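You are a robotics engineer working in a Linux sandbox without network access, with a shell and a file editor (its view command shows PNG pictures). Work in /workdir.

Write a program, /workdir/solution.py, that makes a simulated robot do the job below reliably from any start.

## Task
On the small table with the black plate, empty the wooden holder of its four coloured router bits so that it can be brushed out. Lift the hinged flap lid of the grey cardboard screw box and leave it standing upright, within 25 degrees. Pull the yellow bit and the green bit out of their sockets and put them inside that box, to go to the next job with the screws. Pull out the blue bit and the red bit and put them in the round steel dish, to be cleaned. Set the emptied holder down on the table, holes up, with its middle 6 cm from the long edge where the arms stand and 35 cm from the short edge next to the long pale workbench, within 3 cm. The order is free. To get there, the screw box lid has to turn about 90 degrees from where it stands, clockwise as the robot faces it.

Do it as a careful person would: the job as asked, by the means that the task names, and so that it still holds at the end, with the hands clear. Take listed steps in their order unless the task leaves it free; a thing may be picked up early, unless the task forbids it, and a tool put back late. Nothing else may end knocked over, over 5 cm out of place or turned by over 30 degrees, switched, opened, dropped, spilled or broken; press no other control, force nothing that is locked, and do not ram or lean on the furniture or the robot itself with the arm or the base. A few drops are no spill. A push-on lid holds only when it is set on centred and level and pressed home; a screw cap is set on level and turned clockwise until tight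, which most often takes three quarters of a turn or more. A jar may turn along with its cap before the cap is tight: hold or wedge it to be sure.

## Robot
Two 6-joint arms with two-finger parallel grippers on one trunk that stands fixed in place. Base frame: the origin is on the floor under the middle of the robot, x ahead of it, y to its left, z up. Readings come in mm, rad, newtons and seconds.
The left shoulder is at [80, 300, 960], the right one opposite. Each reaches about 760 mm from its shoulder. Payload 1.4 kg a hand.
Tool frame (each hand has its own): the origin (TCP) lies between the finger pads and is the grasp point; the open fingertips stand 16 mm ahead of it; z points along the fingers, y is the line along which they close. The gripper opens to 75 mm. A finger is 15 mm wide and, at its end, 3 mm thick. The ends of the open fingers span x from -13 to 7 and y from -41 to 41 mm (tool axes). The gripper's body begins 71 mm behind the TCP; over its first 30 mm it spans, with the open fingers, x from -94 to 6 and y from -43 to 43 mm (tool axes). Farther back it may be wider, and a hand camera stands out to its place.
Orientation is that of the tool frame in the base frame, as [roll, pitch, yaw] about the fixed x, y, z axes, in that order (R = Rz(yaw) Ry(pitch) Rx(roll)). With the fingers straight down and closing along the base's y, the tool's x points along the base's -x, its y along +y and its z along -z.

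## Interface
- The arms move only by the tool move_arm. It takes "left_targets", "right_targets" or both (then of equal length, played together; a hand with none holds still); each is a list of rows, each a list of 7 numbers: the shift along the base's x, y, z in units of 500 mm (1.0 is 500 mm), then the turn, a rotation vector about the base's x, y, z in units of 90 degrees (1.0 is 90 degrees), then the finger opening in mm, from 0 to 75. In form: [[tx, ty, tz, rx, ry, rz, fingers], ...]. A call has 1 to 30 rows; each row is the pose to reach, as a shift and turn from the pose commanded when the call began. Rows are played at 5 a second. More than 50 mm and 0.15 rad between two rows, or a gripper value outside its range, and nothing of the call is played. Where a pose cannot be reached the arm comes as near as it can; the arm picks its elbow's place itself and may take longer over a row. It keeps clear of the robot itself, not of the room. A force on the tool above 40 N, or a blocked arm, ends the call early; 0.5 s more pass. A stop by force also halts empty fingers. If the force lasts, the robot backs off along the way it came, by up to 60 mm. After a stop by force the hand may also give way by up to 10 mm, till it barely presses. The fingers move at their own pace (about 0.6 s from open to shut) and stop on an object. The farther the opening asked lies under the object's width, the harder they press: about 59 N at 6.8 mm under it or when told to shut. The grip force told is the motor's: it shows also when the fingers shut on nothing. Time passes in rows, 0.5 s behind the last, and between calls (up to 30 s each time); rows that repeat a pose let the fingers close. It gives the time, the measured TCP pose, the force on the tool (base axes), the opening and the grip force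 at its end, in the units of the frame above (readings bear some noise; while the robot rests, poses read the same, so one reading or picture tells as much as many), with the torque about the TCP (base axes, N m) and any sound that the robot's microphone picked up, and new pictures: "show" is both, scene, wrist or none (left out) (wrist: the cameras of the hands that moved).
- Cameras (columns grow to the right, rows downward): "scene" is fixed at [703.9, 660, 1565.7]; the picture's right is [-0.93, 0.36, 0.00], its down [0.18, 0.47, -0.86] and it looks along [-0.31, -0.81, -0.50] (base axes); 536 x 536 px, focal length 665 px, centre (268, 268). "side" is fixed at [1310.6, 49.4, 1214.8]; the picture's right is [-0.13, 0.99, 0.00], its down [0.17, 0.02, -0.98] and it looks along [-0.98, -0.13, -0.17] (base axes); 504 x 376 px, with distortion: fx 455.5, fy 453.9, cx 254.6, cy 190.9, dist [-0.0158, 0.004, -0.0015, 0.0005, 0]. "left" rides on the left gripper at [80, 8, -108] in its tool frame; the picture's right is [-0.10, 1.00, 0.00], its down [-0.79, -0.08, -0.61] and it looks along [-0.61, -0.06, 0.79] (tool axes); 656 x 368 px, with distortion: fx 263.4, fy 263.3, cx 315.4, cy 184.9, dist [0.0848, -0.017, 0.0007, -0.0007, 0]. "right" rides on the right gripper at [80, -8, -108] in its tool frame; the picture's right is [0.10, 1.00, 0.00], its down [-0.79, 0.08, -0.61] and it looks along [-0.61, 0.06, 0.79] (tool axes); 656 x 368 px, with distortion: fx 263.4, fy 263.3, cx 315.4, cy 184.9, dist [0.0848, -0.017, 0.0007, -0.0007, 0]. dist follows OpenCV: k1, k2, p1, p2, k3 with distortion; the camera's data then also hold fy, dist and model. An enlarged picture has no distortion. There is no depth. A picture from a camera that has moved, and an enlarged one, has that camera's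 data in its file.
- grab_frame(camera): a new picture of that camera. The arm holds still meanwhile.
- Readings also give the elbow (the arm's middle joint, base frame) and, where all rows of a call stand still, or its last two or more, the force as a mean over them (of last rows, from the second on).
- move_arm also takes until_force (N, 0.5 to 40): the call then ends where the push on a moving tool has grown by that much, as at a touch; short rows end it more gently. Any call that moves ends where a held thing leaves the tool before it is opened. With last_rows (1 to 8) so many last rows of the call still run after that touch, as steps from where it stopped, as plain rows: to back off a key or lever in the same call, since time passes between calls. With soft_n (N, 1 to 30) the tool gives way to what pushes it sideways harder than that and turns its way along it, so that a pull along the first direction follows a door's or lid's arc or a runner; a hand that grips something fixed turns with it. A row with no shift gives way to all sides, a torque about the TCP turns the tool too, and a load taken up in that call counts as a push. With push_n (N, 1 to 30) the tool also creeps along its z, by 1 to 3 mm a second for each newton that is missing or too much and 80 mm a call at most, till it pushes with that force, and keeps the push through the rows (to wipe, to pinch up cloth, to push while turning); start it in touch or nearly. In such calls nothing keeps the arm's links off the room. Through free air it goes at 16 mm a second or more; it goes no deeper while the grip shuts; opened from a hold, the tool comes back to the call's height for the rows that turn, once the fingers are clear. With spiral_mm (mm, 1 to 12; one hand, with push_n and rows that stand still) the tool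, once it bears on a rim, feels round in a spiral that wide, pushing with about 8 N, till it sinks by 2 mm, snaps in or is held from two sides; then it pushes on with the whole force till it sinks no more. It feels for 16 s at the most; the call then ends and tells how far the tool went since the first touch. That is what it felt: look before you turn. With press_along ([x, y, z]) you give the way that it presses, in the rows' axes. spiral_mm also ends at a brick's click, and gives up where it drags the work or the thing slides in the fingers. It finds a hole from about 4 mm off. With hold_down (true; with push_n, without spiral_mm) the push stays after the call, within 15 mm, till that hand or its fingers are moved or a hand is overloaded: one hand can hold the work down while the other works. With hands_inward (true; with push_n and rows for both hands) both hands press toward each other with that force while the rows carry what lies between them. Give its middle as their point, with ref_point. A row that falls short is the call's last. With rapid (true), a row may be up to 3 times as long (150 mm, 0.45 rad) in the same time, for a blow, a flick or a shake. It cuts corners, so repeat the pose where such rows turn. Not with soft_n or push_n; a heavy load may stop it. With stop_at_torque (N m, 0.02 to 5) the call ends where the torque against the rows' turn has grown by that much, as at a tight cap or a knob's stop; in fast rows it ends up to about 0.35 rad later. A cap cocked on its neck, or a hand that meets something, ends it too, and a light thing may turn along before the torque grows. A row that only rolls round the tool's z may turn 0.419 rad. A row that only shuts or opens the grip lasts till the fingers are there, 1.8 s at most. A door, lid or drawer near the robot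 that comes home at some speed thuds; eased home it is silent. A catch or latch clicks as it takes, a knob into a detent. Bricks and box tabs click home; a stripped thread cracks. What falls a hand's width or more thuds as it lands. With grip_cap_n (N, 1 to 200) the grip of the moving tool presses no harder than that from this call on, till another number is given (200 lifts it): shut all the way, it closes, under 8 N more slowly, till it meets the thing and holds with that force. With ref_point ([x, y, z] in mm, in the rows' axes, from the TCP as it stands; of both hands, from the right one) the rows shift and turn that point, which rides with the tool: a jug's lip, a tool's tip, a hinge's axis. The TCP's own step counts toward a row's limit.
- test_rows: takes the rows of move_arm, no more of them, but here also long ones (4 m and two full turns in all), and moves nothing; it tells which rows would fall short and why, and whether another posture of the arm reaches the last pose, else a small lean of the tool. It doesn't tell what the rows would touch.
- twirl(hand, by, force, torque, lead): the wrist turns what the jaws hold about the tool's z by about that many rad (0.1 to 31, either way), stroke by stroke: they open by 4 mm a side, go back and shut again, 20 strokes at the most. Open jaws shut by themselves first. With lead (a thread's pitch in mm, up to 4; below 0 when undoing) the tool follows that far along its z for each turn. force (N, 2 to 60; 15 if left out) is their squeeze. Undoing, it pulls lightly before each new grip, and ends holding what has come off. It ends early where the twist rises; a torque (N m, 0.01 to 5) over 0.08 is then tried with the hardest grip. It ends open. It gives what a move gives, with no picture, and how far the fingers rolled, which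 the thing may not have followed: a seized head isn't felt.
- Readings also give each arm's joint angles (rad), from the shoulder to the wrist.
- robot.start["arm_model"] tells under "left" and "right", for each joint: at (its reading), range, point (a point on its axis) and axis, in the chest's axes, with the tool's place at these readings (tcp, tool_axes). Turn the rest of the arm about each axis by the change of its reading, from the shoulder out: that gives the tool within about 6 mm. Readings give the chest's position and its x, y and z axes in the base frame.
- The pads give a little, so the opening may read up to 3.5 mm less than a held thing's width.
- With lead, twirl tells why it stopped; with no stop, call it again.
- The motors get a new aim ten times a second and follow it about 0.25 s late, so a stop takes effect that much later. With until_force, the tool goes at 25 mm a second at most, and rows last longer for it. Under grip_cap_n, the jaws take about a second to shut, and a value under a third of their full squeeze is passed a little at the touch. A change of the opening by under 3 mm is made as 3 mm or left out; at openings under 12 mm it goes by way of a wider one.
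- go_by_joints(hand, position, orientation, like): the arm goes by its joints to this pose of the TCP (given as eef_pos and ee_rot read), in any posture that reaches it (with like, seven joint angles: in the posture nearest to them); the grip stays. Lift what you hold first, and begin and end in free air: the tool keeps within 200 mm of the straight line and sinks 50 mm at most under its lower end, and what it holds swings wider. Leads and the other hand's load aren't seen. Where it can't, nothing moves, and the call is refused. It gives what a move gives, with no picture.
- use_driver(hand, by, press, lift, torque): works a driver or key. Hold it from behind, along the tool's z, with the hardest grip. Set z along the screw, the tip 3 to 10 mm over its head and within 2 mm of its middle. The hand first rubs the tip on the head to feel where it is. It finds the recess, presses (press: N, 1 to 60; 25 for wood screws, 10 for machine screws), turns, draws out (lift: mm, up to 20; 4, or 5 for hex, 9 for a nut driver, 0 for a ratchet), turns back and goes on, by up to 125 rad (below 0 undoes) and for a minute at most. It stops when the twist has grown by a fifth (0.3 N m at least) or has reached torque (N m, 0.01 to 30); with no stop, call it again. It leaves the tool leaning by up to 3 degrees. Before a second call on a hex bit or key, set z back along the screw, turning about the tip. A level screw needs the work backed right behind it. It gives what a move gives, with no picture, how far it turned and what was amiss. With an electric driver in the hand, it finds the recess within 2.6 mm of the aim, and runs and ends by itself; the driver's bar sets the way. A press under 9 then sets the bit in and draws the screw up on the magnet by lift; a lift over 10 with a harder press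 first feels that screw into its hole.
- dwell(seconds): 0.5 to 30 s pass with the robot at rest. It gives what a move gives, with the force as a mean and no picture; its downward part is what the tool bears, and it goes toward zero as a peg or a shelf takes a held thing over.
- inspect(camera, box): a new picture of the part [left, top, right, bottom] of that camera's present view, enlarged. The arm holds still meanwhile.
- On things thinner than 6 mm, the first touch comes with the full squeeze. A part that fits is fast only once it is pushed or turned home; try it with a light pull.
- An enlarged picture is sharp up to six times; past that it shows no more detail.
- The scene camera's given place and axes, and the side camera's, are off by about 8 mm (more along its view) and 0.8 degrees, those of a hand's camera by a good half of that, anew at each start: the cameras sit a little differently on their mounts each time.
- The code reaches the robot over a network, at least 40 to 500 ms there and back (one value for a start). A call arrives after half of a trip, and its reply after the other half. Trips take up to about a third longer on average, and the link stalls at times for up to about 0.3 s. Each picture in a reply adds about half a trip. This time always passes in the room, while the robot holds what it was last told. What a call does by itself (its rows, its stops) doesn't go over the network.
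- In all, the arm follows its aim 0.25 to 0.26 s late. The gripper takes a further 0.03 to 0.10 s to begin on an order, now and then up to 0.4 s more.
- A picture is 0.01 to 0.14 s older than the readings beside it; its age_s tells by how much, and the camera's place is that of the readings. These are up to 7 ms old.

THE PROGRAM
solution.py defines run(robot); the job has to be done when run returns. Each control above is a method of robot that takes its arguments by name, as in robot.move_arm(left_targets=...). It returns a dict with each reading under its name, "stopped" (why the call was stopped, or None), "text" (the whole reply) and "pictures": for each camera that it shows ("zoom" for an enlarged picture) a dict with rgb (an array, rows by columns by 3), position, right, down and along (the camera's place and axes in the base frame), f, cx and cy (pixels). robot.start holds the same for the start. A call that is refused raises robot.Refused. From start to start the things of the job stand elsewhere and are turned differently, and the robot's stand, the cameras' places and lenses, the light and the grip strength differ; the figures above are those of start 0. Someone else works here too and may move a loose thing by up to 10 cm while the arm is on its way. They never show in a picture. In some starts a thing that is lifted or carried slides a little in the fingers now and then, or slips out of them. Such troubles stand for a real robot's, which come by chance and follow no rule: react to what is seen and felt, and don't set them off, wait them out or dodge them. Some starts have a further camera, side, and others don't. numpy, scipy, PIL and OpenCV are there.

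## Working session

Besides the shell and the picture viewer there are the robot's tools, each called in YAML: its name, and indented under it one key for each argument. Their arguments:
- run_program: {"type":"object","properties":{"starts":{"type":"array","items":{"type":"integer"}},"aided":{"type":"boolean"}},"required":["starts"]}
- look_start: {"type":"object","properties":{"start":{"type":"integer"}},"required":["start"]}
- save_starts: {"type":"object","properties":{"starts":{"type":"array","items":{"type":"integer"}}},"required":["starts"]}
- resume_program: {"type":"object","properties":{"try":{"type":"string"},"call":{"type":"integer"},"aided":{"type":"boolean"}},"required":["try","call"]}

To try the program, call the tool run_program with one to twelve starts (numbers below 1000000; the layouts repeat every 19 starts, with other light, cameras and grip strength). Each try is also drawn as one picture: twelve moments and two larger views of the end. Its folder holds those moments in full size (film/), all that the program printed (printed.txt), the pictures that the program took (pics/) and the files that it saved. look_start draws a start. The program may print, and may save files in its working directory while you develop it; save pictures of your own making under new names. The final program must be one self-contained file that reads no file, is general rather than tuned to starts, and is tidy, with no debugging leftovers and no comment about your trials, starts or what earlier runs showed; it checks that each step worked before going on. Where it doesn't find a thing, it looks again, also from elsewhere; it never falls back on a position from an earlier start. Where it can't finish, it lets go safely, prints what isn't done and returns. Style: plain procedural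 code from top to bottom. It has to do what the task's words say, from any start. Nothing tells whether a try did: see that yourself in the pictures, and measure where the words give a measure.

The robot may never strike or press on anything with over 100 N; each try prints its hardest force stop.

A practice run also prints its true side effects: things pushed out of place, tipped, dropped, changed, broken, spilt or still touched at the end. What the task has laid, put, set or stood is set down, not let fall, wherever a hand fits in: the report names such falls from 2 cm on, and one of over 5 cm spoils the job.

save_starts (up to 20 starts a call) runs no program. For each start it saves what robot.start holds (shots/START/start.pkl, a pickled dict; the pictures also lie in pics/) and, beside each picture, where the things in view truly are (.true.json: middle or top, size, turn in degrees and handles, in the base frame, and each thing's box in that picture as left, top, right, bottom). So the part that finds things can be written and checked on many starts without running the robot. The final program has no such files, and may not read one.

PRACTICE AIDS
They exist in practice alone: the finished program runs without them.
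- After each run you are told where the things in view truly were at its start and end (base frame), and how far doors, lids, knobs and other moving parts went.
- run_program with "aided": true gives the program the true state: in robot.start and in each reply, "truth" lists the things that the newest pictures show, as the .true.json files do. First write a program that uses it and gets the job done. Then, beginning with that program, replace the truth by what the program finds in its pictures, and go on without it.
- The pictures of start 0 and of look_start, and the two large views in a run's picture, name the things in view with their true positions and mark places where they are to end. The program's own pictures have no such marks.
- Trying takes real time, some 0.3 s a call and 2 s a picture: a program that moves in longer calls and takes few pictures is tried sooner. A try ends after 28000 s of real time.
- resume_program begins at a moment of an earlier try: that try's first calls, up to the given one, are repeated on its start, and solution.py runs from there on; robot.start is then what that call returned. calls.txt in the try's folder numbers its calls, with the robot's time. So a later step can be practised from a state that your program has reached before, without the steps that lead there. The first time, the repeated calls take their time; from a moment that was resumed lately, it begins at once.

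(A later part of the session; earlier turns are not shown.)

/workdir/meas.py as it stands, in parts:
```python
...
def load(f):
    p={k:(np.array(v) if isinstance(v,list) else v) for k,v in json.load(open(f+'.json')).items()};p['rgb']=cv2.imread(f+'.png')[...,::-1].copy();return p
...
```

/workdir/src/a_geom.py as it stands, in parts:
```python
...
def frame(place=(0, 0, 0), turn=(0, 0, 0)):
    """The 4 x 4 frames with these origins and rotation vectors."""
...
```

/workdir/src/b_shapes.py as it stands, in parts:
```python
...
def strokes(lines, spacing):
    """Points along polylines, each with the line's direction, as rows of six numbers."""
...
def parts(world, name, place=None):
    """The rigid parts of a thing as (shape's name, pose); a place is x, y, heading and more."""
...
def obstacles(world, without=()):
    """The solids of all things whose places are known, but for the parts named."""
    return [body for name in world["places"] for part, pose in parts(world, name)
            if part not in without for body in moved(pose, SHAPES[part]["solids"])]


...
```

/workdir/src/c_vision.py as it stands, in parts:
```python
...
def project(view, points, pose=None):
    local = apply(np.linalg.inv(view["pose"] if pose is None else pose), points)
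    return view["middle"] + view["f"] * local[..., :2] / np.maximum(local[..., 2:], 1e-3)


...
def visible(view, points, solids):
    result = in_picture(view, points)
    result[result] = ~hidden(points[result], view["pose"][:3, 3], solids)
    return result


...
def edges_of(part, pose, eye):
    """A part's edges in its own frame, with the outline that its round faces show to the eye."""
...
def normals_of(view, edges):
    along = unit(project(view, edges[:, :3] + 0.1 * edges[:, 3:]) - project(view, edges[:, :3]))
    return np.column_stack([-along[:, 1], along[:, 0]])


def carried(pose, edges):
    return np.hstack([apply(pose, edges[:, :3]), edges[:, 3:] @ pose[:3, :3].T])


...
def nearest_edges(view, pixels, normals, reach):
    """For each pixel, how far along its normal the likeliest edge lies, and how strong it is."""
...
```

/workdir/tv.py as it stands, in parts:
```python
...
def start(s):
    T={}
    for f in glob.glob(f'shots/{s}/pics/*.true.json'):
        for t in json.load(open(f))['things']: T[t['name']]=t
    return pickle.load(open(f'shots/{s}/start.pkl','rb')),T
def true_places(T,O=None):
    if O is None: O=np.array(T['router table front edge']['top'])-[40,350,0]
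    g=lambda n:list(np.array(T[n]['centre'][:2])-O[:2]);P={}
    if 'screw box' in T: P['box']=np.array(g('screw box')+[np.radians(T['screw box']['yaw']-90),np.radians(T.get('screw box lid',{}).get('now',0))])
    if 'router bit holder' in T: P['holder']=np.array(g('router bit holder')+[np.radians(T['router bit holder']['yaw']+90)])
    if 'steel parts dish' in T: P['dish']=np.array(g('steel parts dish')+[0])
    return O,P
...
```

```bash
cd /workdir; cat src/b_shapes.py
```

```text
# ---------------------------------------------------------------- shapes

def solid(corners):
    """A convex solid: its corners and the planes that bound it."""
    hull = ConvexHull(np.asarray(corners, float))
    return hull.points[hull.vertices], np.unique(hull.equations.round(4), axis=0)


def block(xs, ys, zs):
    return solid(grid(xs, ys, zs))


def moved(pose, solids):
    return [(apply(pose, corners), planes @ np.linalg.inv(pose)) for corners, planes in solids]


def ring(radius, height, middle=(0, 0), count=12):
    """The corners of a closed ring; the last is the first again."""
    return radius * level(np.linspace(0, 2 * np.pi, count + 1)) + np.array([*middle, height])


def lathe(profile):
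    return solid(np.concatenate([ring(radius, height)[1:] for height, radius in profile]))


def rectangle(xs, ys, z):
    return [(xs[i], ys[j], z) for i, j in ((0, 0), (1, 0), (1, 1), (0, 1), (0, 0))]


def strokes(lines, spacing):
    """Points along polylines, each with the line's direction, as rows of six numbers."""
    rows = []
    for line in lines:
        line = np.asarray(line, float)
        for start, end in zip(line, line[1:]):
            count = max(1, round(np.linalg.norm(end - start) / spacing))
            points = start + (np.arange(count)[:, None] + 0.5) / count * (end - start)
            rows.append(np.hstack([points, np.tile(unit(end - start), (count, 1))]))
    return np.concatenate(rows)


def circle(radius, height, middle=(0, 0), count=12):
    angles = np.linspace(0, 2 * np.pi, count, endpoint=False)
    return np.hstack([radius * level(angles) + [*middle, height], level(angles + np.pi / 2)])


def shape(edges, solids, patches, profiles=()):
    """What is known of a rigid part: edges, solids, coloured spots and turned profiles."""
    return {"edges": np.concatenate(edges), "solids": solids, "profiles": profiles,
            "patches": {colour: np.asarray(spots, float) for colour, spots in patches.items()}}


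def table_shape():
    tracks = [[(450, y - 15, 0), (85, y - 15, 0), (85, y + 15, 0), (450, y + 15, 0)]
              for y in (130, 570)]
    edges = [strokes([rectangle((0, TABLE[0]), (0, TABLE[1]), 0)], 14), strokes(tracks, 24),
             strokes([rectangle((112, 368), (190, 510), 0)], 8)]
    black = grid((140, 190, 290, 340), np.linspace(205, 495, 7), [0])
    pale = np.concatenate([grid((25, 95, 385, 425), np.linspace(170, 530, 6), [0]),
                           grid(np.linspace(40, 400, 6), (30, 172, 528, 670), [0])])
    return shape(edges, [], {"black": black, "pale": pale})


def box_shape():
    """The box has its open front towards +x and its hinge along the top of its -x end."""
    flank = [(-57.5, 0), (57.5, 0), (57.5, 33), (41, BOX_HEIGHT), (-57.5, BOX_HEIGHT), (-57.5, 0)]
    lines = [[(x, y, z) for x, z in flank] for y in (-40.5, 40.5)]
    lines += [[(x, -40.5, z), (x, 40.5, z)] for x, z in flank[:3] + flank[4:5]]
    lines += [[(-56, y, z), (39, y, z)] for y in (-40.6, 40.6) for z in (13.3, 18)]
    solids = [solid([(x, y * side, z) for x, z in flank for y in (39, 40.5)]) for side in (-1, 1)]
    solids += [block((-57.5, -56), (-40, 40), (0, BOX_HEIGHT)), block((56, 57.5), (-40, 40), (0, 33)),
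               block((-57, 57), (-40, 40), (0, SCREW_LEVEL))]
    grey = np.concatenate([grid((-45, -10, 25), (-40.7, 40.7), (7, 56)),
                           grid([-57.7], (-20, 20), (10, 54))])
    screws = grid((-35, -5, 20, 45), (-24, 0, 24), [SCREW_LEVEL + 1])
    return shape([strokes(lines, 6)], solids, {"grey": grey, "black": screws})


def lid_shape():
    """The lid runs from its hinge along +x, printed side up."""
    rim = [(0, -40), (94.5, -40), (98, -20), (98, -12), (93.5, -7), (92, 0), (93.5, 7), (98, 12),
           (98, 40), (0, 40)]
    badge = [(3.5, -20), (9.5, -28), (21, -28), (27, -20), (21, -12.3), (9.5, -12.3), (3.5, -20)]
    lines = [[(x, y, 1) for x, y in rim], [(x, y, 1.3) for x, y in badge]]
    lines += [rectangle((42, 72), (-21, 21), z) for z in (-0.3, 1.3)]
    lines += [[(x, -10, 1.3), (x, 15, 1.3)] for x in (18, 21.5)]
    blue = [(7, -20, 1.3), (15, -26, 1.3), (15, -14, 1.3), (24, -20, 1.3), (20, -4, 1.3), (20, 8, 1.3)]
    grey = grid((34, 57, 86), (-31, 31), (-0.3, 1.3))
    return shape([strokes(lines, 5)], [block((0, LID_LENGTH), (-40, 40), (0, 1))],
                 {"blue": blue, "grey": grey})


def holder_shape():
    """The holder lies along its y."""
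    lines = [rectangle((-22, 22), (-70, 70), z) for z in (0, HOLDER_HEIGHT)]
    lines += [[(x, y, 0), (x, y, HOLDER_HEIGHT)] for x in (-22, 22) for y in (-70, 70)]
    holes = [circle(7.5, HOLDER_HEIGHT + 0.2, (0, bit["socket"]), 8) for bit in BITS.values()]
    along = np.linspace(-64, 64, 5)
    wood = np.concatenate([grid((-15, 15), along, [HOLDER_HEIGHT + 0.3]),
                           grid((-22.3, 22.3), along, [15]), grid((-11, 11), (-70.3, 70.3), [15])])
    return shape([strokes(lines, 6)] + holes, [block((-22, 22), (-70, 70), (0, HOLDER_HEIGHT))],
                 {"wood": wood})


def dish_shape():
    foot, brim = ring(47, 0), ring(71, 41)
    walls = [solid([corner * scale for corner in (foot[i], foot[i + 1], brim[i], brim[i + 1])
                    for scale in (np.ones(3), np.array([0.98, 0.98, 1]))]) for i in range(12)]
    return shape([circle(70, 41.5, count=72)], walls, {}, [[(4, 49), (41, 70)]])


def bit_shape(colour):
    """A bit stands along its z."""
    head = BITS[colour]["head"]
    shank = [(0, 6), (head[0][0], 6)]
    heights = np.linspace(head[0][0] + 4, head[-1][0] - 4, 3)
    spots = np.concatenate([ring(np.interp(z, *zip(*head)) + 0.3, z, count=6)[1:] for z in heights])
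    edges = [circle(radius + 0.2, height) for height, radius in (head[0], head[-1])]
    return shape(edges, [lathe(shank), lathe(head)], {colour: spots}, [shank, head])


SHAPES = {"table": table_shape(), "box": box_shape(), "lid": lid_shape(), "holder": holder_shape(),
          "dish": dish_shape(), **{colour: bit_shape(colour) for colour in BITS}}
# A finger's plate as (z, x of its slanting edge, thickness) in the tool's frame.
FINGER = np.array([(16, -4.5, 2), (-13, -29.5, 7), (-27, -45, 13), (-42, -65, 20), (-54, -94, 25.5),
                   (-70, -94, 25.5)])


def hand_solids(gap):
    solids = [block((-94, 8), (-44, 44), (-92, -62)), block((-80, -14), (-30, 30), (-200, -92)),
              block((-15, 100), (-20, 20), (-135, -110))]
    for side, (near, far) in itertools.product((-1, 1), zip(FINGER, FINGER[1:])):
        solids.append(solid([(x, side * (gap / 2 + y), z) for z, slant, thick in (near, far)
                             for x in (slant, 6.5) for y in (0, thick)]))
    return solids


def hand_balls(gap):
    """Balls (x, y, z, radius) that cover the hand and its camera, in the tool's frame."""
    balls = []
    for z in (16, 12, 8, 4, -1, -7, -13, -20, -27, -35, -43, -54, -66):
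        slant, thick = (np.interp(-z, -FINGER[:, 0], FINGER[:, column]) for column in (1, 2))
        for x in np.linspace(slant, 6.5, int((6.5 - slant) / (6 + (16 - z) / 12)) + 2):
            layers = [(thick / 2, thick / 2)] if thick < 5 else [(0, 0), (thick, 0)]
            balls += [(x, side * (gap / 2 + y), z, radius) for side in (-1, 1) for y, radius in layers]
    balls += [(x, y, -78, 13) for x in np.linspace(-83, -5, 6) for y in np.linspace(-32, 32, 5)]
    balls += [(-44, 0, z, 34) for z in (-110, -140, -170)] + [(-84, 0, -100, 20), (86, 0, -120, 24)]
    balls += [(x, 0, -123, 14) for x in range(-5, 75, 13)]
    return np.array(balls, float)


def bit_balls(colour):
    head = BITS[colour]["head"]
    rims = [(0, 6), (14, 6), (28, 6)] + head + [tuple(np.mean(head[:2], 0))]
    points = np.concatenate([ring(radius, height, count=8)[1:] for height, radius in rims])
    return np.hstack([points, np.zeros((len(points), 1))])


def parts(world, name, place=None):
    """The rigid parts of a thing as (shape's name, pose); a place is x, y, heading and more."""
    if name == "table":
        return [("table", np.eye(4))]
    place = world["places"][name] if place is None else place
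    pose = frame([place[0], place[1], 0], place[2] * UP)
    if name == "box":
        return [("box", pose), ("lid", pose @ frame([-57.5, 0, BOX_HEIGHT], [0, -place[3], 0]))]
    if name == "holder":
        return [("holder", pose)] + [(colour, pose @ frame([0, BITS[colour]["socket"], SOCKET_FLOOR]))
                                     for colour in world["socketed"]]
    if name in BITS:
        return [(name, pose @ frame(place[3] * UP, [0, place[4], 0]) @ frame(-BIT_MIDDLE))]
    return [(name, pose)]


def obstacles(world, without=()):
    """The solids of all things whose places are known, but for the parts named."""
    return [body for name in world["places"] for part, pose in parts(world, name)
            if part not in without for body in moved(pose, SHAPES[part]["solids"])]


def clearance(poses, balls, solids, enough=25.0):
    """For each pose, the least distance from the balls to the table and the solids."""
    points = apply(poses, balls[:, :3]).astype(np.float32)
    x, y, z = np.moveaxis(points, -1, 0).copy()
    radii = np.broadcast_to(balls[:, 3].astype(np.float32), x.shape)
    gaps, reach = np.minimum(z - radii, enough), radii + enough
    for corners, planes in solids:
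        low, high = corners.min(0), corners.max(0)
        near = ((z - reach < high[2]) & (np.abs(x - (low[0] + high[0]) / 2) - reach < (high[0] - low[0]) / 2)
                & (np.abs(y - (low[1] + high[1]) / 2) - reach < (high[1] - low[1]) / 2))
        if near.any():
            inside = (planes[:, :3] @ points[near].T + planes[:, 3:]).max(0)
            beyond = np.linalg.norm(np.maximum(np.maximum(low - points[near], points[near] - high), 0), axis=1)
            gaps[near] = np.minimum(gaps[near], np.where(inside > 0, np.maximum(inside, beyond), inside) - radii[near])
    return gaps.min(-1)


def hidden(points, eye, solids):
    """Which points a solid hides from the eye."""
    rays = unit(eye - points)
    starts, lengths = points + rays, np.linalg.norm(eye - points, axis=1)
    result = np.zeros(len(points), bool)
    for _, planes in solids:
        height, slope = planes[:, :3] @ starts.T + planes[:, 3:], planes[:, :3] @ rays.T
        crossing = -height / np.where(np.abs(slope) < 1e-9, 1e-9, slope)
        enter = np.where(slope < 0, crossing, 0).max(0).clip(0)
        leave = np.minimum(np.where(slope < 0, np.inf, crossing).min(0), lengths - 25)
        result |= leave > enter + 0.3
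    return result
```

```bash
cd /workdir; cat src/c_vision.py; cat tv.py t1.py mont.py
```

```text
# ---------------------------------------------------------------- matching shapes to pictures

DIRECTIONS = 12
COLOURS = ("black", "pale", "grey", "wood") + tuple(BITS)


def camera_pose(picture):
    pose = frame(picture["position"])
    axes = np.column_stack([picture[key] for key in ("right", "down", "along")])
    pose[:3, :3] = Rotation.from_matrix(axes).as_matrix()
    return pose


def make_view(picture, pose, blockers=()):
    """A picture freed of distortion, as brightness and two colour differences on a log scale."""
    rgb, seen = picture["rgb"], np.ones(picture["rgb"].shape[:2], np.uint8)
    middle = np.array([picture["cx"], picture["cy"]]) - 0.5
    if picture.get("dist") is not None:
        lens = np.array([[picture["f"], 0, middle[0]], [0, picture["f"], middle[1]], [0, 0, 1]])
        true_lens = lens.copy()
        true_lens[1, 1] = picture.get("fy", picture["f"])
        maps = cv2.initUndistortRectifyMap(true_lens, np.asarray(picture["dist"], float), None, lens,
                                           seen.shape[::-1], cv2.CV_32FC1)
        rgb = cv2.remap(rgb, *maps, cv2.INTER_CUBIC, borderMode=cv2.BORDER_REPLICATE)
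        seen = cv2.remap(seen, *maps, cv2.INTER_NEAREST)
    red, green, blue = np.moveaxis(np.log(rgb.astype(np.float32) + 12), -1, 0)
    image = np.dstack([(red + green + blue) / 3, red - green, green - blue])
    seen = cv2.erode(seen, np.ones((7, 7), np.uint8), borderValue=0) > 0
    return {"image": image, "seen": seen, "pose": pose, "f": picture["f"], "middle": middle,
            "blockers": list(blockers), "maps": {},
            "white": np.array([np.percentile(image[..., 0], 80), 0.12, 0.05])}


def project(view, points, pose=None):
    local = apply(np.linalg.inv(view["pose"] if pose is None else pose), points)
    return view["middle"] + view["f"] * local[..., :2] / np.maximum(local[..., 2:], 1e-3)


def in_picture(view, points):
    height, width = view["seen"].shape
    column, row = np.clip(project(view, points), 0, [width - 1, height - 1]).round().astype(int).T
    return view["seen"][row, column]


def visible(view, points, solids):
    result = in_picture(view, points)
    result[result] = ~hidden(points[result], view["pose"][:3, 3], solids)
    return result


def sample(image, pixels):
    pixels = pixels.astype(np.float32)
    return cv2.remap(image, pixels[..., 0], pixels[..., 1], cv2.INTER_LINEAR,
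                     borderMode=cv2.BORDER_REPLICATE)


def balance(view, world):
    """Takes the bare table top as the measure of the picture's brightness and colour cast."""
    spots = grid(np.linspace(20, 430, 16), np.linspace(20, 680, 25), [0])
    offsets = np.abs(spots[:, :2] - [240, 350])
    spots = spots[((offsets[:, 0] > 140) | (offsets[:, 1] > 170)) & (np.abs(offsets[:, 1] - 220) > 25)]
    spots = spots[visible(view, spots, obstacles(world) + view["blockers"])]
    if len(spots) > 5:
        view["white"] = np.median(sample(view["image"], project(view, spots)[None])[0], axis=0)
        view["maps"] = {}


def ramp(value, start, end):
    return np.clip((value - start) / (end - start), 0, 1)


def colour_maps(image, white):
    """How well each pixel goes with each colour, from 0 to 1."""
    light, warm, lime = np.moveaxis(image - white.astype(np.float32), -1, 0)
    plain = ramp(np.hypot(warm, lime), 0.35, 0.2)
    return {"black": ramp(light, -0.5, -1.0),
            "pale": ramp(light, -0.7, -0.3) * plain,
            "grey": ramp(light, -1.5, -1.0) * plain * ramp(warm, 0.1, 0.03),
            "wood": ramp(lime, 0.12, 0.25) * ramp(lime, 0.95, 0.75) * ramp(warm, -0.05, 0.03) * ramp(warm, 0.5, 0.35),
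            "red": ramp(warm, 0.35, 0.6) * ramp(lime - 0.5 * warm, 0.05, -0.1),
            "blue": ramp(-warm - lime, 0.35, 0.6) * ramp(lime, -0.05, -0.2),
            "green": ramp(warm, -0.22, -0.4) * ramp(lime, -0.02, 0.1),
            "yellow": ramp(lime, 0.6, 0.85) * ramp(warm - 0.5 * lime, 0.15, 0.0)}


def evidence_maps(view, shrink):
    """Maps of edges by direction and of colours, for the picture shrunk by this factor."""
    if shrink not in view["maps"]:
        image = cv2.resize(view["image"], None, fx=1 / shrink, fy=1 / shrink, interpolation=cv2.INTER_AREA)
        seen = cv2.resize(view["seen"].astype(np.float32), image.shape[1::-1], interpolation=cv2.INTER_AREA)
        smooth = cv2.GaussianBlur(image, (0, 0), 0.7) * np.float32([1, 1.5, 1.5])
        across, down = (cv2.Sobel(smooth, cv2.CV_32F, *order) / 8 for order in ((1, 0), (0, 1)))
        strength = (across ** 2 + down ** 2).sum(-1) + 0.035 ** 2
        cosine, sine = (across ** 2 - down ** 2).sum(-1) / strength, 2 * (across * down).sum(-1) / strength
        doubled = np.arange(DIRECTIONS, dtype=np.float32) * np.float32(2 * np.pi / DIRECTIONS)
        edges = [np.cos(angle) * cosine + np.sin(angle) * sine for angle in doubled]
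        colours = colour_maps(image, view["white"])
        maps = [np.maximum(edge, 0) ** 2 - 0.25 * edge ** 2 * (edge < 0) for edge in edges]
        maps += [colours[name] for name in COLOURS]
        view["maps"][shrink] = np.stack([np.pad(cv2.GaussianBlur(each * seen, (0, 0), 0.8), 1) for each in maps])
    return view["maps"][shrink]


def edges_of(part, pose, eye):
    """A part's edges in its own frame, with the outline that its round faces show to the eye."""
    edges, eye = [SHAPES[part]["edges"]], apply(np.linalg.inv(pose), eye)
    for profile in SHAPES[part]["profiles"]:
        for (low, inner), (high, outer) in zip(profile, profile[1:]):
            reach = (inner + (eye[2] - low) * (outer - inner) / (high - low)) / np.hypot(*eye[:2])
            if abs(reach) < 0.95:
                bearings = np.arctan2(eye[1], eye[0]) + np.array([-1, 1]) * np.arccos(reach)
                edges.append(strokes([[inner * way + low * UP, outer * way + high * UP]
                                      for way in level(bearings)], 3))
    return np.concatenate(edges)


def normals_of(view, edges):
    along = unit(project(view, edges[:, :3] + 0.1 * edges[:, 3:]) - project(view, edges[:, :3]))
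    return np.column_stack([-along[:, 1], along[:, 0]])


def carried(pose, edges):
    return np.hstack([apply(pose, edges[:, :3]), edges[:, 3:] @ pose[:3, :3].T])


def template(view, pieces, solids):
    """The visible edge points and coloured spots of some parts: places, map numbers, weights."""
    eye = view["pose"][:3, 3]
    edges = np.concatenate([carried(pose, edges_of(part, pose, eye)) for part, pose in pieces])
    normals = normals_of(view, edges)
    points = [edges[:, :3]]
    channels = [np.round(np.arctan2(normals[:, 1], normals[:, 0]) * DIRECTIONS / np.pi) % DIRECTIONS]
    weights = [np.ones(len(edges))]
    for part, pose in pieces:
        for colour, spots in SHAPES[part]["patches"].items():
            points.append(apply(pose, spots))
            channels.append(np.full(len(spots), DIRECTIONS + COLOURS.index(colour)))
            weights.append(np.full(len(spots), 4.0 if colour in BITS else 2.0))
    points, channels, weights = map(np.concatenate, (points, channels, weights))
    keep = visible(view, points, solids)
    return points[keep], channels[keep].astype(np.int32), weights[keep].astype(np.float32)


def scores(view, pattern, cameras, shrink):
    """How well a template goes with the picture, for each of many camera poses."""
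    points, channels, weights = pattern
    maps = evidence_maps(view, shrink)
    height, width = maps.shape[1:]
    lens = np.diag([view["f"] / shrink, view["f"] / shrink, 1.0])
    lens[:2, 2] = (view["middle"] + 0.5) / shrink + 1
    lenses = (lens @ np.linalg.inv(cameras)[:, :3]).astype(np.float32)
    points = np.vstack([points.T, np.ones(len(points))]).astype(np.float32)
    result = []
    for batch in np.array_split(lenses, len(lenses) // 400 + 1):
        depth = np.maximum(batch[:, 2] @ points, 1)
        column = np.clip(batch[:, 0] @ points / depth, 0, width - 1).astype(np.int32)
        row = np.clip(batch[:, 1] @ points / depth, 0, height - 1).astype(np.int32)
        result.append(maps.take((channels * height + row) * width + column) @ weights)
    return np.concatenate(result) / (weights.sum() + 20)


def nearest_edges(view, pixels, normals, reach):
    """For each pixel, how far along its normal the likeliest edge lies, and how strong it is."""
    steps = np.arange(-reach - 1.5, reach + 1.6, 0.5)
    line = pixels[:, None] + steps[:, None] * normals[:, None]
    aside = normals[:, None, ::-1] * [1, -1]
    profile = sum(sample(view["image"], line + k * aside) for k in (-1, 0, 1)) / 3 * [1, 1.3, 1.3]
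    slope = np.linalg.norm(profile[:, 4:] + profile[:, 3:-1] - profile[:, 1:-3] - profile[:, :-4], axis=-1) / 3
    before, here, after = slope[:, :-2], slope[:, 1:-1], slope[:, 2:]
    offsets = steps[3:-3] + 0.25 * (before - after) / np.minimum(before - 2 * here + after, -1e-6)
    strength = here ** 2 / (here ** 2 + 0.04 ** 2) * ((here >= before) & (here > after))
    merit = strength * here ** 0.3 * np.exp(-(steps[3:-3] / reach) ** 2)
    best = np.arange(len(pixels)), merit.argmax(1)
    return np.where(strength[best] > 0, offsets[best], 0), strength[best]


def adjust(view, state, spread, model, reaches):
    """Changes some numbers, each known to within its spread, till edges lie on the picture's.

    model(state) picks the edge points to be used and gives a function from the numbers to the
    points' pixels, and the edges' normals there. Returns the numbers, and for each point how
    well it found an edge.
    """
    prior, state, spread = np.array(state, float), np.array(state, float), np.array(spread, float)
    for reach in reaches:
        pixels_at, normals = model(state)
        if len(normals) < 5:
            return state, np.zeros(len(normals))
        pixels = pixels_at(state)
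        offsets, strength = nearest_edges(view, pixels, normals, reach)
        slopes = np.column_stack([((pixels_at(state + 0.01 * step) - pixels) * normals).sum(1) / 0.01
                                  for step in np.diag(spread)])
        change, tolerance = np.zeros(len(state)), 0.6 + reach / 6
        for _ in range(5):
            weights = strength / (1 + ((offsets - slopes @ change) / tolerance) ** 2) ** 2 / (2 * tolerance) ** 2
            change = np.linalg.solve((slopes.T * weights) @ slopes + np.eye(len(state)),
                                     (slopes.T * weights) @ offsets + (prior - state) / spread)
        state += change * spread
    return state, strength * np.exp(-((offsets - slopes @ change) / 1.5) ** 2)


def refine(view, world, camera_spread, spreads, reaches=(5, 4, 3, 2, 2)):
    """Fits the camera's pose and the places of the things named in spreads to the picture.

    Returns those places and, for the table and each thing, the share of its visible edges
    that were found and their number.
    """
    names, start = ["table"] + list(world["places"]), view["pose"]
    ends = np.cumsum([6] + [len(world["places"][name]) for name in spreads])
    owners = []

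    def unpack(state):
        places = {name: state[begin:end] for name, begin, end in zip(spreads, ends, ends[1:])}
        return start @ frame(state[:3], state[3:6]), {**world, "places": {**world["places"], **places}}

    def model(state):
        view["pose"], now = unpack(state)
        pieces = [(name, part, pose) for name in names for part, pose in parts(now, name)]
        local = [edges_of(part, pose, view["pose"][:3, 3]) for _, part, pose in pieces]
        edges = np.concatenate([carried(piece[2], each) for piece, each in zip(pieces, local)])
        keep = visible(view, edges[:, :3], obstacles(now) + view["blockers"])
        owners[:] = np.repeat([piece[0] for piece in pieces], [len(each) for each in local])[keep]

        def pixels_at(trial):
            camera, then = unpack(trial)
            poses = [pose for name in names for _, pose in parts(then, name)]
            points = np.concatenate([apply(pose, each[:, :3]) for pose, each in zip(poses, local)])
            return project(view, points[keep], camera)

        return pixels_at, normals_of(view, edges[keep])

    state = np.concatenate([np.zeros(6)] + [world["places"][name] for name in spreads])
    state, found = adjust(view, state, np.concatenate([np.repeat(camera_spread, 3), *spreads.values()]),
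                          model, reaches)
    view["pose"], now = unpack(state)
    masks = {name: np.array([owner == name for owner in owners], bool) for name in names}
    quality = {name: (found[mask].sum() / max(mask.sum(), 1), mask.sum()) for name, mask in masks.items()}
    return {name: now["places"][name] for name in spreads}, quality


def aim(view, world, shift, turn, shrinks):
    """Searches around the camera's pose for the one from which the known things look as pictured."""
    random, start = np.random.default_rng(0), view["pose"]
    pieces = [piece for name in ["table", *world["places"]] for piece in parts(world, name)]
    pattern = template(view, pieces, obstacles(world) + view["blockers"])
    spread = np.repeat([shift, turn], 3)
    trials = random.normal(size=(5000, 6))
    for shrink in shrinks:
        merit = scores(view, pattern, start @ frame(*np.split(trials * spread, 2, 1)), shrink)
        best = trials[np.argsort(0.002 * (trials ** 2).sum(1) - merit)[:40]]
        trials = random.multivariate_normal(np.zeros(6), 0.6 * np.cov(best.T) + 1e-4 * np.eye(6), 1200)
        trials = np.vstack([best, trials + best[random.integers(0, 15, 1200)]])
    view["pose"] = start @ frame(*np.split(best[:5].mean(0) * spread, 2))


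def search_table(view):
    """The table's frame in the frame that the view's pose is given in, to within a few cm."""
    best_merit, best, centre = -1, None, np.array([*TABLE / 2, 0])
    shifts = grid(np.arange(-200, 201, 10), np.arange(-300, 301, 10), [0])
    for height, heading in grid(np.arange(800, 961, 40), np.arange(-0.3, 0.31, 0.05)):
        table = placed(frame(turn=heading * UP), centre, np.array([600, 0, height]))
        merit = scores(view, template(view, [("table", table)], []), shifted(view["pose"], -shifts), 4)
        if merit.max() > best_merit:
            best_merit, best = merit.max(), shifted(table, shifts[merit.argmax()])
    return best


def search(view, world, name, places, radius):
    """Slides a thing about each of these places; gives the best distinct spots, best first."""
    found = []
    shifts = grid(np.arange(-radius, radius + 1, 4), np.arange(-radius, radius + 1, 4), [0])
    cameras = shifted(view["pose"], -shifts)
    for place in places:
        pieces = parts(world, name, place)
        pattern = template(view, pieces, [body for part, pose in pieces for body in moved(pose, SHAPES[part]["solids"])])
        scale = view["f"] / np.linalg.norm(view["pose"][:3, 3] - [place[0], place[1], 0])
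        merit = scores(view, pattern, cameras, 1 if scale < 0.7 else 2 if scale < 1.5 else 4)
        found.append((merit.max(), place + np.pad(shifts[merit.argmax(), :2], (0, len(place) - 2))))
    distinct = []
    for merit, place in sorted(found, key=lambda each: -each[0]):
        if all(np.hypot(*(place - other)[:2]) > 25 or np.cos(place[2] - other[2]) < 0.8 for _, other in distinct):
            distinct.append((merit, place))
    return distinct[:3]
import pickle,json,glob,sys,time
for f in 'a_geom b_shapes c_vision'.split(): exec(open(f'src/{f}.py').read())
from mont import mont
np.set_printoptions(precision=2,suppress=True,linewidth=200)
def start(s):
    T={}
    for f in glob.glob(f'shots/{s}/pics/*.true.json'):
        for t in json.load(open(f))['things']: T[t['name']]=t
    return pickle.load(open(f'shots/{s}/start.pkl','rb')),T
def true_places(T,O=None):
    if O is None: O=np.array(T['router table front edge']['top'])-[40,350,0]
    g=lambda n:list(np.array(T[n]['centre'][:2])-O[:2]);P={}
    if 'screw box' in T: P['box']=np.array(g('screw box')+[np.radians(T['screw box']['yaw']-90),np.radians(T.get('screw box lid',{}).get('now',0))])
    if 'router bit holder' in T: P['holder']=np.array(g('router bit holder')+[np.radians(T['router bit holder']['yaw']+90)])
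    if 'steel parts dish' in T: P['dish']=np.array(g('steel parts dish')+[0])
    return O,P
def torgb(view):
    l,a,b=np.moveaxis(view['image'],-1,0);g=l-(a-b)/3
    return np.clip(np.exp(np.dstack([g+a,g,g-b]))-12,0,255).astype('u1')
def draw(view,world,S=1,gamma=0.75):
    im=cv2.resize((255*(torgb(view)/255.)**gamma).astype('u1'),None,fx=S,fy=S,interpolation=cv2.INTER_CUBIC)
    pieces=[p for n in ['table',*world['places']] for p in parts(world,n)]
    pts,ch,w=template(view,pieces,obstacles(world)+view['blockers'])
    for u,c in zip(project(view,pts),ch):
        if c<DIRECTIONS: cv2.circle(im,tuple(int(x) for x in ((u+.5)*S-.5)*8),8,(0,255,255),-1,cv2.LINE_AA,3)
    return im
exec(open('tv.py').read())
ims=[];keep=[]
for s in range(38):
    st,T=start(s);O,P=true_places(T);p=st['pictures']['scene'];t0=time.time()
    v=make_view(p,camera_pose(p));tb=search_table(v);t1=time.time()
    v['pose']=np.linalg.inv(tb)@v['pose'];w={'places':{},'socketed':list(BITS)}
    balance(v,w);aim(v,w,12,0.015,(4,2,2,1,1));_,q=refine(v,w,(15,0.02),{})
    tb2=camera_pose(p)@np.linalg.inv(v['pose'])
    w['places']=P;balance(v,w)
    pl,q2=refine(v,w,(5,0.01),{'box':(4,4,.05,.01),'holder':(4,4,.05),'dish':(4,4,.01)})
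    print(s,tb[:3,3]-O,tb2[:3,3]-O,np.degrees(turn_between(np.eye(4),tb2)),'%.2f'%q['table'][0],[(n[0],(pl[n]-P[n])[:2],'%.2f'%q2[n][0]) for n in pl],'%.1f %.1f'%(t1-t0,time.time()-t1))
    w['places']=pl;keep.append((v,w))
    if s<6: ims.append(draw(v,w,1.2))
mont(ims,'pics/a.png',3)
for v,w in keep: v['maps']={}
pickle.dump(keep,open('reg.pkl','wb'))
import sys
from PIL import Image
def mont(files,out,cols=3,scale=1.0):
    ims=[Image.open(f).convert('RGB') if isinstance(f,str) else Image.fromarray(f) for f in files]
    ims=[i.resize((int(i.width*scale),int(i.height*scale)),Image.LANCZOS) for i in ims]
    w=max(i.width for i in ims);h=max(i.height for i in ims)
    W=Image.new('RGB',(w*min(cols,len(ims)),h*((len(ims)+cols-1)//cols)))
    for k,i in enumerate(ims): W.paste(i,((k%cols)*w,(k//cols)*h))
    W.save(out)
if __name__=='__main__':
    mont(sys.argv[4:],sys.argv[1],int(sys.argv[2]),float(sys.argv[3]))
```

```bash
cd /workdir; cat devlib.py exp2.py; cat shots/3/pics/000_scene.true.json | head -c 3500
```

```text
import pickle
np.set_printoptions(precision=2,suppress=True,linewidth=200)
def proj(p, X):
    d = np.asarray(X,float)-p['position']
    z = d@p['along']
    return np.stack([p['cx']+p['f']*(d@p['right'])/z, p['cy']+p['f']*(d@p['down'])/z],-1), z
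class Arm:
    def __init__(s,robot,hand='right'):
        s.robot=robot;s.hand=hand;s.side=SIDE[hand];s.o=robot.start;s.g=75;s.log=[]
    def pose(s):
        return np.array(s.o[s.hand+'_eef_pos']),Rot.from_euler('xyz',s.o[s.hand+'_ee_rot']).as_matrix()
    def play(s,poses,g=None,hold=0,**kw):
        if g is not None: s.g=g
        poses=list(poses)+[poses[-1]]*hold
        while poses:
            part,poses=poses[:30],poses[30:]
            p0,R0=s.pose()
            rows=[list((p-p0)/500)+list(Rot.from_matrix(R@R0.T).as_rotvec()/(np.pi/2))+[s.g] for p,R in part]
            s.o=s.robot.move_arm(**{s.hand+'_targets':rows},**kw)
            extra=[l for l in s.o['text'].split('\n') if not l.startswith(('left_','right_','chest','t:','right joints','left joints'))]
            if extra or s.o['stopped']: print('  !',s.o['stopped'],extra)
        s.log.append(s.o)
        return s.o
    def line(s,p,R=None,step=35,**kw):
        p0,R0=s.pose();p=np.array(p,float);R=R0 if R is None else R
        w=Rot.from_matrix(R@R0.T).as_rotvec()
        n=int(max(np.linalg.norm(p-p0)/step,np.linalg.norm(w)/0.12*35/step))+1
        return s.play([(p0+(p-p0)*k/n,Rot.from_rotvec(w*k/n).as_matrix()@R0) for k in range(1,n+1)],**kw)
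    def joint(s,p,R,**kw):
        q0=ik(*s.pose(),s.side)[0];q1,m=ik(np.array(p,float),R,s.side)
        assert m>0,(q1,m)
        n=2
        while True:
            P,Rs=fk(q0+np.linspace(0,1,n+1)[:,None]*(q1-q0),s.side)
            if np.linalg.norm(np.diff(P,axis=0),axis=1).max()<40 and Rot.from_matrix(Rs[1:]@Rs[:-1].transpose(0,2,1)).magnitude().max()<0.135: break
            n+=1
        return s.play(list(zip(P[1:],Rs[1:])),**kw)
    def err(s,p,R):
        p0,R0=s.pose()
        return 'dp %s dr %s F %s gap %s gf %s'%(p0-p,np.degrees(Rot.from_matrix(R0@R.T).as_rotvec()),s.o[s.hand+'_contact_force'],s.o[s.hand+'_finger_gap'],s.o[s.hand+'_gripper_force'])
def zoom(robot,cam,X,rad):
    p=robot.start['pictures'][cam];uv,z=proj(p,X);r=rad*p['f']/z;H,W=p['rgb'].shape[:2];rx=r*W/H
    uv=np.clip(uv,[rx,r],[W-rx,H-r])
    return robot.inspect(camera=cam,box=[int(uv[0]-rx),int(uv[1]-r),int(uv[0]+rx),int(uv[1]+r)])
def truth(o): return {t['name']:t for t in o['truth']}
def run(robot):
    out=[];o=robot.start
    cp=np.array(o['right_eef_pos']);cR=Rot.from_euler('xyz',o['right_ee_rot']).as_matrix()
    def go(p,R,g=75,hold=0,show='none',step=40,tag=''):
        nonlocal cp,cR,o
        p=np.array(p,float)
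        q0=ik(cp,cR)[0];q1,m=ik(p,R);assert m>0.02,(p,q1)
        n=1
        while True:
            P,Rs=fk(q0+np.linspace(0,1,n+1)[:,None]*(q1-q0))
            if np.linalg.norm(np.diff(P,axis=0),axis=1).max()<step and Rot.from_matrix(Rs[1:]@Rs[:-1].transpose(0,2,1)).magnitude().max()<0.135: break
            n+=1
        rows=[list((a-cp)/500)+list(Rot.from_matrix(b@cR.T).as_rotvec()/(np.pi/2))+[g] for a,b in zip(P[1:],Rs[1:])]
        o=robot.move_arm(right_targets=rows+rows[-1:]*hold,show=show)
        cp,cR=p,R
        rec(tag,q1-q0)
    def rec(tag,dq):
        q=np.delete(o['right_joint angles'],2)
        o['cmd']=(cp,cR);o['dq']=dq;o['tag']=tag;out.append(o)
        print(tag,'t',o['t'],'dp',np.array(o['right_eef_pos'])-cp,'qerr',np.round((q-ik(cp,cR)[0])*1000),'dq',np.round(dq*1000),'F',o['right_contact_force'],o['stopped'] or '',file=log)
    log=open('log.txt','w')
    T=truth(robot.start);h=np.array(T['router bit holder']['centre']);b=np.array(T['screw box']['centre'])
    az=lambda p:np.arctan2(p[1]+300,p[0]-60)
    go(cp+[0,0,90],cR)
    P=h+[0,0,105];R=tool(az(P),0.45)
    go(P,R,show='wrist',tag='arr')
    for k in range(2):
        o=robot.dwell(seconds=1);rec('dwell',np.zeros(6))
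    for ax in range(3):
        e=np.eye(3)[ax]
        for d in (2,2,2,2,-2,-2,-2,-2,-10,10):
            go(cp+d*e,R,tag='ax%d %+d'%(ax,d))
    for g in (0,75,30):
        go(cp,R,g=g,hold=2,tag='grip',show='wrist')
    for p,pi,sd,ro in [([400,-150,1080],.35,0,0),([400,50,1080],.35,0,0),([450,-100,1100],.5,0,1.5),([450,-100,1100],.5,0,-1.5),([350,-150,1000],0,0,0),([600,-100,1050],.8,0,0),([600,-100,1050],.9,.5,1.2),([650,-200,1050],1.,0,-1.5),([650,-100,1020],1.1,0,1.5),([560,-200,1020],.9,-.5,-1.0),([520,-50,1000],.6,0,0)]:
        go(p,tool(az(p),pi,sd,ro),hold=1,show='wrist',tag='pose')
    log.close()
    pickle.dump(out,open('out.pkl','wb'))
{"time_s": 0.0, "things": [{"name": "screw box lid", "centre": [620.0, -191.0, 945.0], "handles": [[661.0, -211.0, 945.0]], "moves": "turns", "axis": [-0.44, -0.9, 0.0], "pivot": [576.0, -170.0, 944.0], "now": -0.0, "shut_open": [0.0, 150.0], "box": [367, 312, 431, 359]}, {"name": "cove router bit", "centre": [489.0, -121.0, 914.0], "size": [28.0, 28.0, 57.0], "yaw": -50.0, "tilt": 0, "foot_top_z": [886.0, 943.0], "box": [297, 324, 315, 342]}, {"name": "screw box", "centre": [628.0, -195.0, 912.0], "size": [81.0, 115.0, 64.0], "yaw": 64.0, "tilt": 0, "foot_top_z": [880.0, 944.0], "box": [361, 314, 438, 376]}, {"name": "flush trim router bit", "centre": [489.0, -153.0, 922.0], "size": [13.0, 13.0, 72.0], "yaw": -30.0, "tilt": 0, "foot_top_z": [886.0, 958.0], "box": [310, 338, 320, 358]}, {"name": "dovetail router bit", "centre": [489.0, -89.0, 915.0], "size": [21.0, 21.0, 58.0], "yaw": -70.0, "tilt": 0, "foot_top_z": [886.0, 944.0], "box": [292, 308, 305, 327]}, {"name": "steel parts dish", "centre": [564.0, 124.0, 901.0], "size": [144.0, 140.0, 41.0], "yaw": -42.0, "tilt": 0, "foot_top_z": [880.0, 921.0], "box": [248, 188, 323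, 250]}, {"name": "straight router bit", "centre": [489.0, -57.0, 918.0], "size": [16.0, 16.0, 65.0], "yaw": -90.0, "tilt": 0, "foot_top_z": [886.0, 951.0], "box": [285, 292, 295, 312]}, {"name": "router bit holder", "centre": [489.0, -105.0, 895.0], "size": [140.0, 44.0, 30.0], "yaw": -90.0, "tilt": 0, "foot_top_z": [880.0, 910.0], "box": [273, 294, 331, 377]}, {"name": "router table front edge", "top": [400.0, 100.0, 880.0], "size": [660.0, 80.0], "yaw": -90.0}, {"name": "front left corner plate screw", "centre": [488.0, 245.0, 873.0], "moves": "slides", "axis": [0.0, 0.0, 1.0], "now": -0.0, "shut_open": [0.0, 8.0]}, {"name": "thick pine board", "centre": [540.0, -560.0, 897.0], "size": [280.0, 90.0, 34.0], "yaw": -87.0, "tilt": 0, "foot_top_z": [880.0, 914.0], "box": [395, 485, 484, 536]}, {"name": "front right middle plate screw", "centre": [487.0, 53.0, 873.0], "moves": "slides", "axis": [0.0, 0.0, 1.0], "now": -0.0, "shut_open": [0.0, 8.0]}, {"name": "cream driver bit", "centre": [707.0, 233.0, 909.0], "moves": "turns", "axis": [-1.0, -0.09, 0.0], "pivot": [727.0, 235.0, 909.0], "now": -0.0, "shut_open": [0.0, 360.0], "box": [303, 153, 336, 170]}]}
```

View /workdir/pics/a.png

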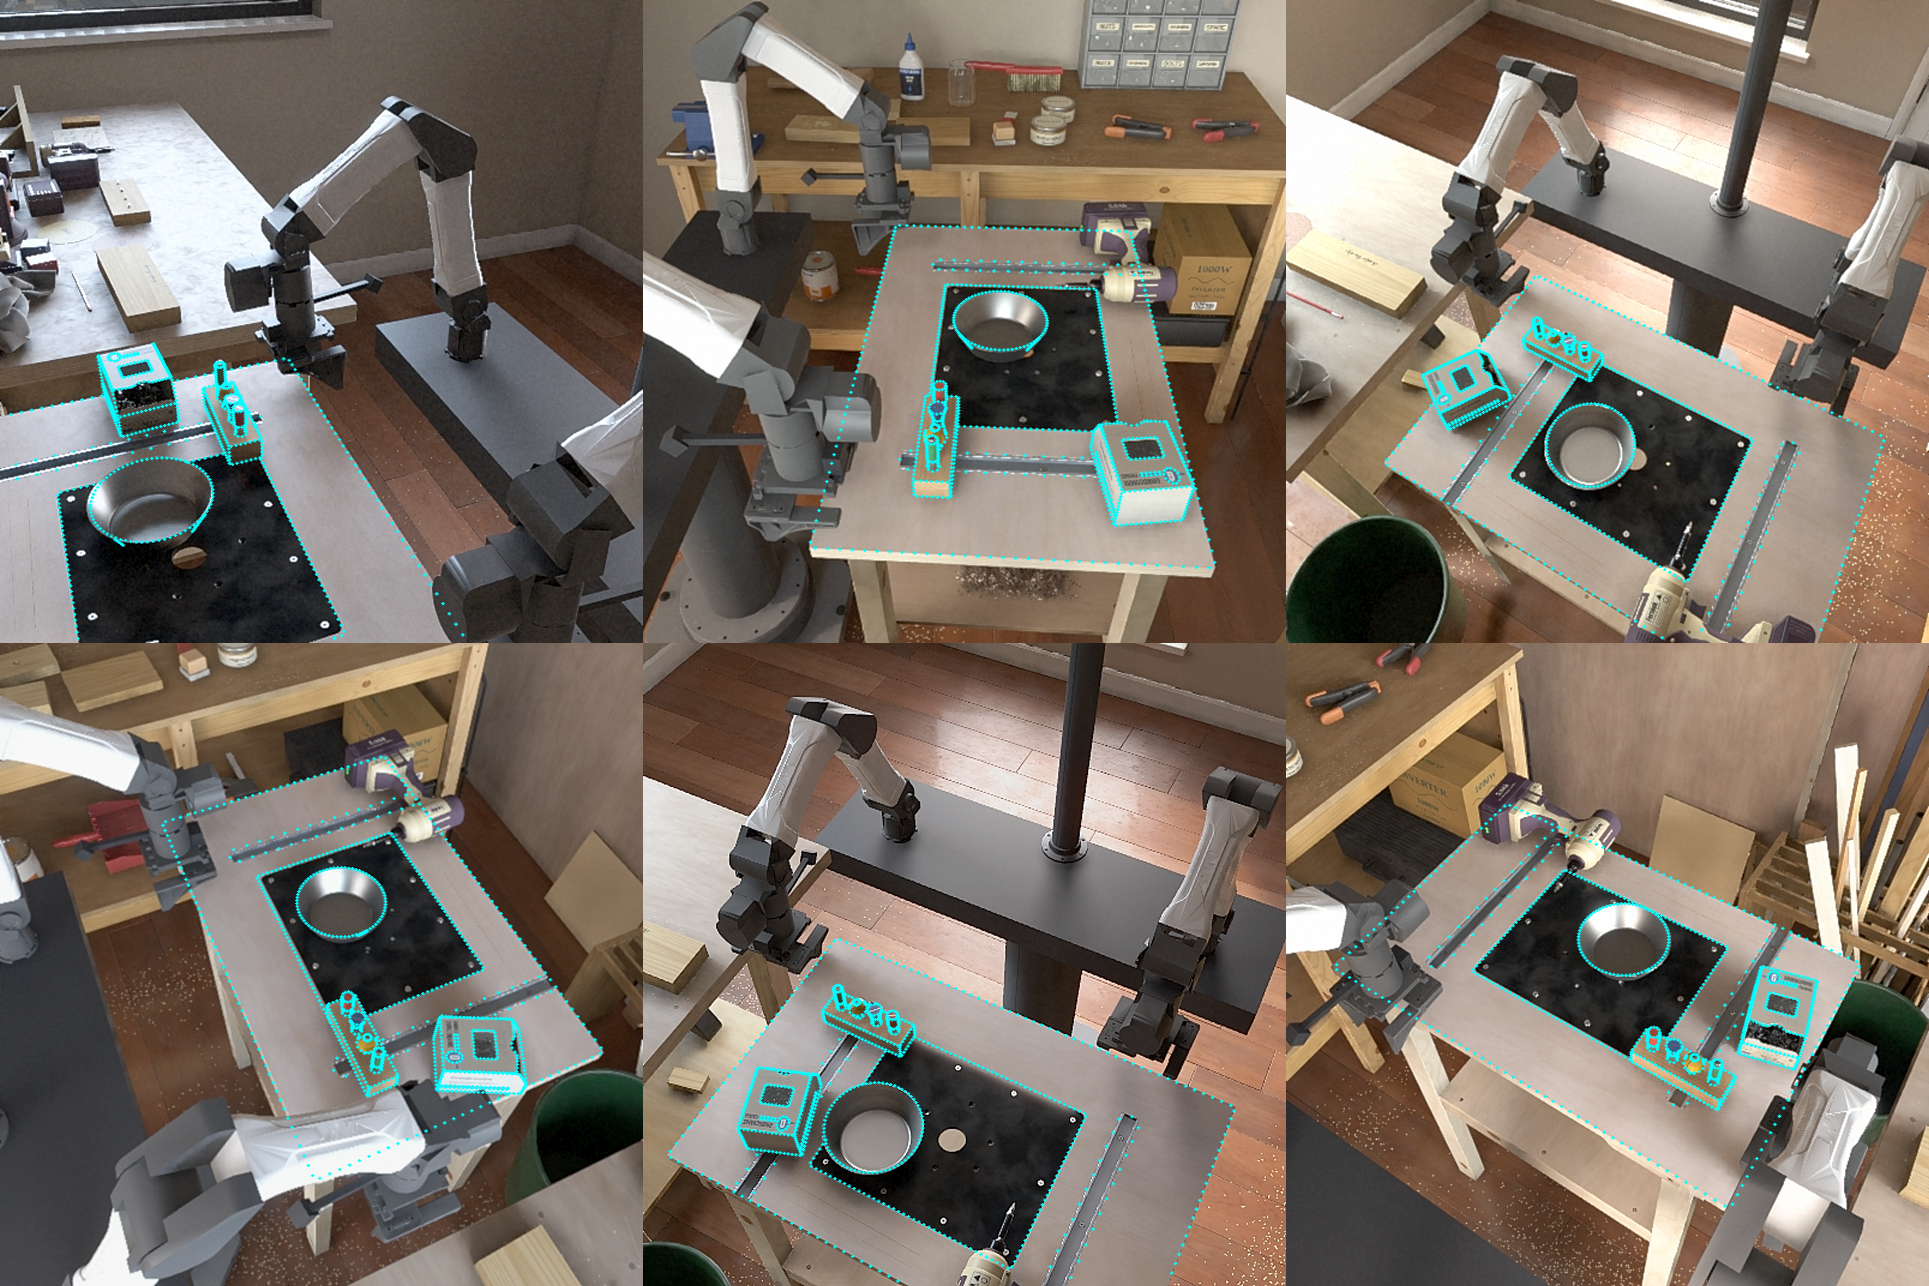

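```bash
cd /workdir; cat > t2.py <<'EOF'
exec(open('tv.py').read())
keep=pickle.load(open('reg.pkl','rb'))
# lines: name, fixed axis, value, from,to
L=[('near',0,0,0,700),('far',0,450,0,700),('right',1,0,0,450),('left',1,700,0,450),('pn',0,112,195,505),('pf',0,368,195,505),('pr',1,190,117,363),('pl',1,510,117,363),
('t1a',1,115,90,445),('t1b',1,145,90,445),('t2a',1,555,90,445),('t2b',1,585,90,445)]
off=np.zeros(len(L))
for it in range(3):
    H=np.eye(len(L))*1e-3;g=np.zeros(len(L));store=[]
    for s,(v,w) in enumerate(keep):
        st,T=start(s);O,P=true_places(T);w=dict(w,places=P)
        eye=v['pose'][:3,3];E=[];own=[]
        for k,(n,ax,val,a,b) in enumerate(L):
            p=np.zeros((2,3));p[:,ax]=val+off[k];p[:,1-ax]=a,b
            e=strokes([p],8);E.append(e);own+=[k]*len(e)
        for n in P:
            for part,pose in parts(w,n):
                e=carried(pose,edges_of(part,pose,eye));E.append(e);own+=[-1]*len(e)
        E=np.concatenate(E);own=np.array(own);k=visible(v,E[:,:3],obstacles(w));E=E[k];own=own[k]
        N=normals_of(v,E);px=project(v,E[:,:3]);o,stg=nearest_edges(v,px,N,2.5)
        Jc=np.column_stack([((project(v,E[:,:3],v['pose']@frame(d[:3],d[3:]))-px)*N).sum(1)/0.01 for d in np.diag([10,10,10,.01,.01,.01])*0.01])
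        Jo=np.column_stack([((project(v,E[:,:3]+0.01*np.eye(3)[L[k][1]])-px)*N).sum(1)/0.01*(own==k) for k in range(len(L))])
        W=stg/(1+(o/1.5)**2)**2
        A=(Jc.T*W)@Jc+1e-3*np.eye(6);B=(Jc.T*W)@Jo;c=(Jc.T*W)@o
        H+=(Jo.T*W)@Jo-B.T@np.linalg.solve(A,B);g+=(Jo.T*W)@o-B.T@np.linalg.solve(A,c);store.append((A,B,c))
    d=np.linalg.solve(H,g);off+=d
    for (v,w),(A,B,c) in zip(keep,store):
        x=np.linalg.solve(A,c-B@d)*[10,10,10,.01,.01,.01];v['pose']=v['pose']@frame(x[:3],x[3:])
    print([(l[0],round(l[2]+o,1)) for l,o in zip(L,off)])
EOF
python t2.py; grep -h -A0 -o '"name": "[a-z ]*plate screw", "centre": [^]]*]' shots/3/pics/*.true.json shots/4/pics/*.true.json shots/2/pics/*.true.json | sort | uniq
```

```text
[('near', np.float64(-2.1)), ('far', np.float64(449.7)), ('right', np.float64(-1.3)), ('left', np.float64(700.7)), ('pn', np.float64(112.9)), ('pf', np.float64(367.8)), ('pr', np.float64(190.4)), ('pl', np.float64(509.2)), ('t1a', np.float64(115.8)), ('t1b', np.float64(144.0)), ('t2a', np.float64(555.1)), ('t2b', np.float64(583.6))]
[('near', np.float64(-3.4)), ('far', np.float64(449.6)), ('right', np.float64(-1.9)), ('left', np.float64(700.9)), ('pn', np.float64(112.8)), ('pf', np.float64(367.6)), ('pr', np.float64(190.3)), ('pl', np.float64(508.9)), ('t1a', np.float64(116.2)), ('t1b', np.float64(143.3)), ('t2a', np.float64(555.0)), ('t2b', np.float64(582.8))]
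[('near', np.float64(-3.9)), ('far', np.float64(449.5)), ('right', np.float64(-2.1)), ('left', np.float64(700.8)), ('pn', np.float64(112.6)), ('pf', np.float64(367.5)), ('pr', np.float64(190.2)), ('pl', np.float64(508.6)), ('t1a', np.float64(116.5)), ('t1b', np.float64(142.8)), ('t2a', np.float64(554.9)), ('t2b', np.float64(582.2))]
"name": "back left corner plate screw", "centre": [711.0, 244.0, 876.0]
"name": "front left corner plate screw", "centre": [488.0, 245.0, 873.0]
"name": "front right middle plate screw", "centre": [487.0, 53.0, 873.0]
--
```

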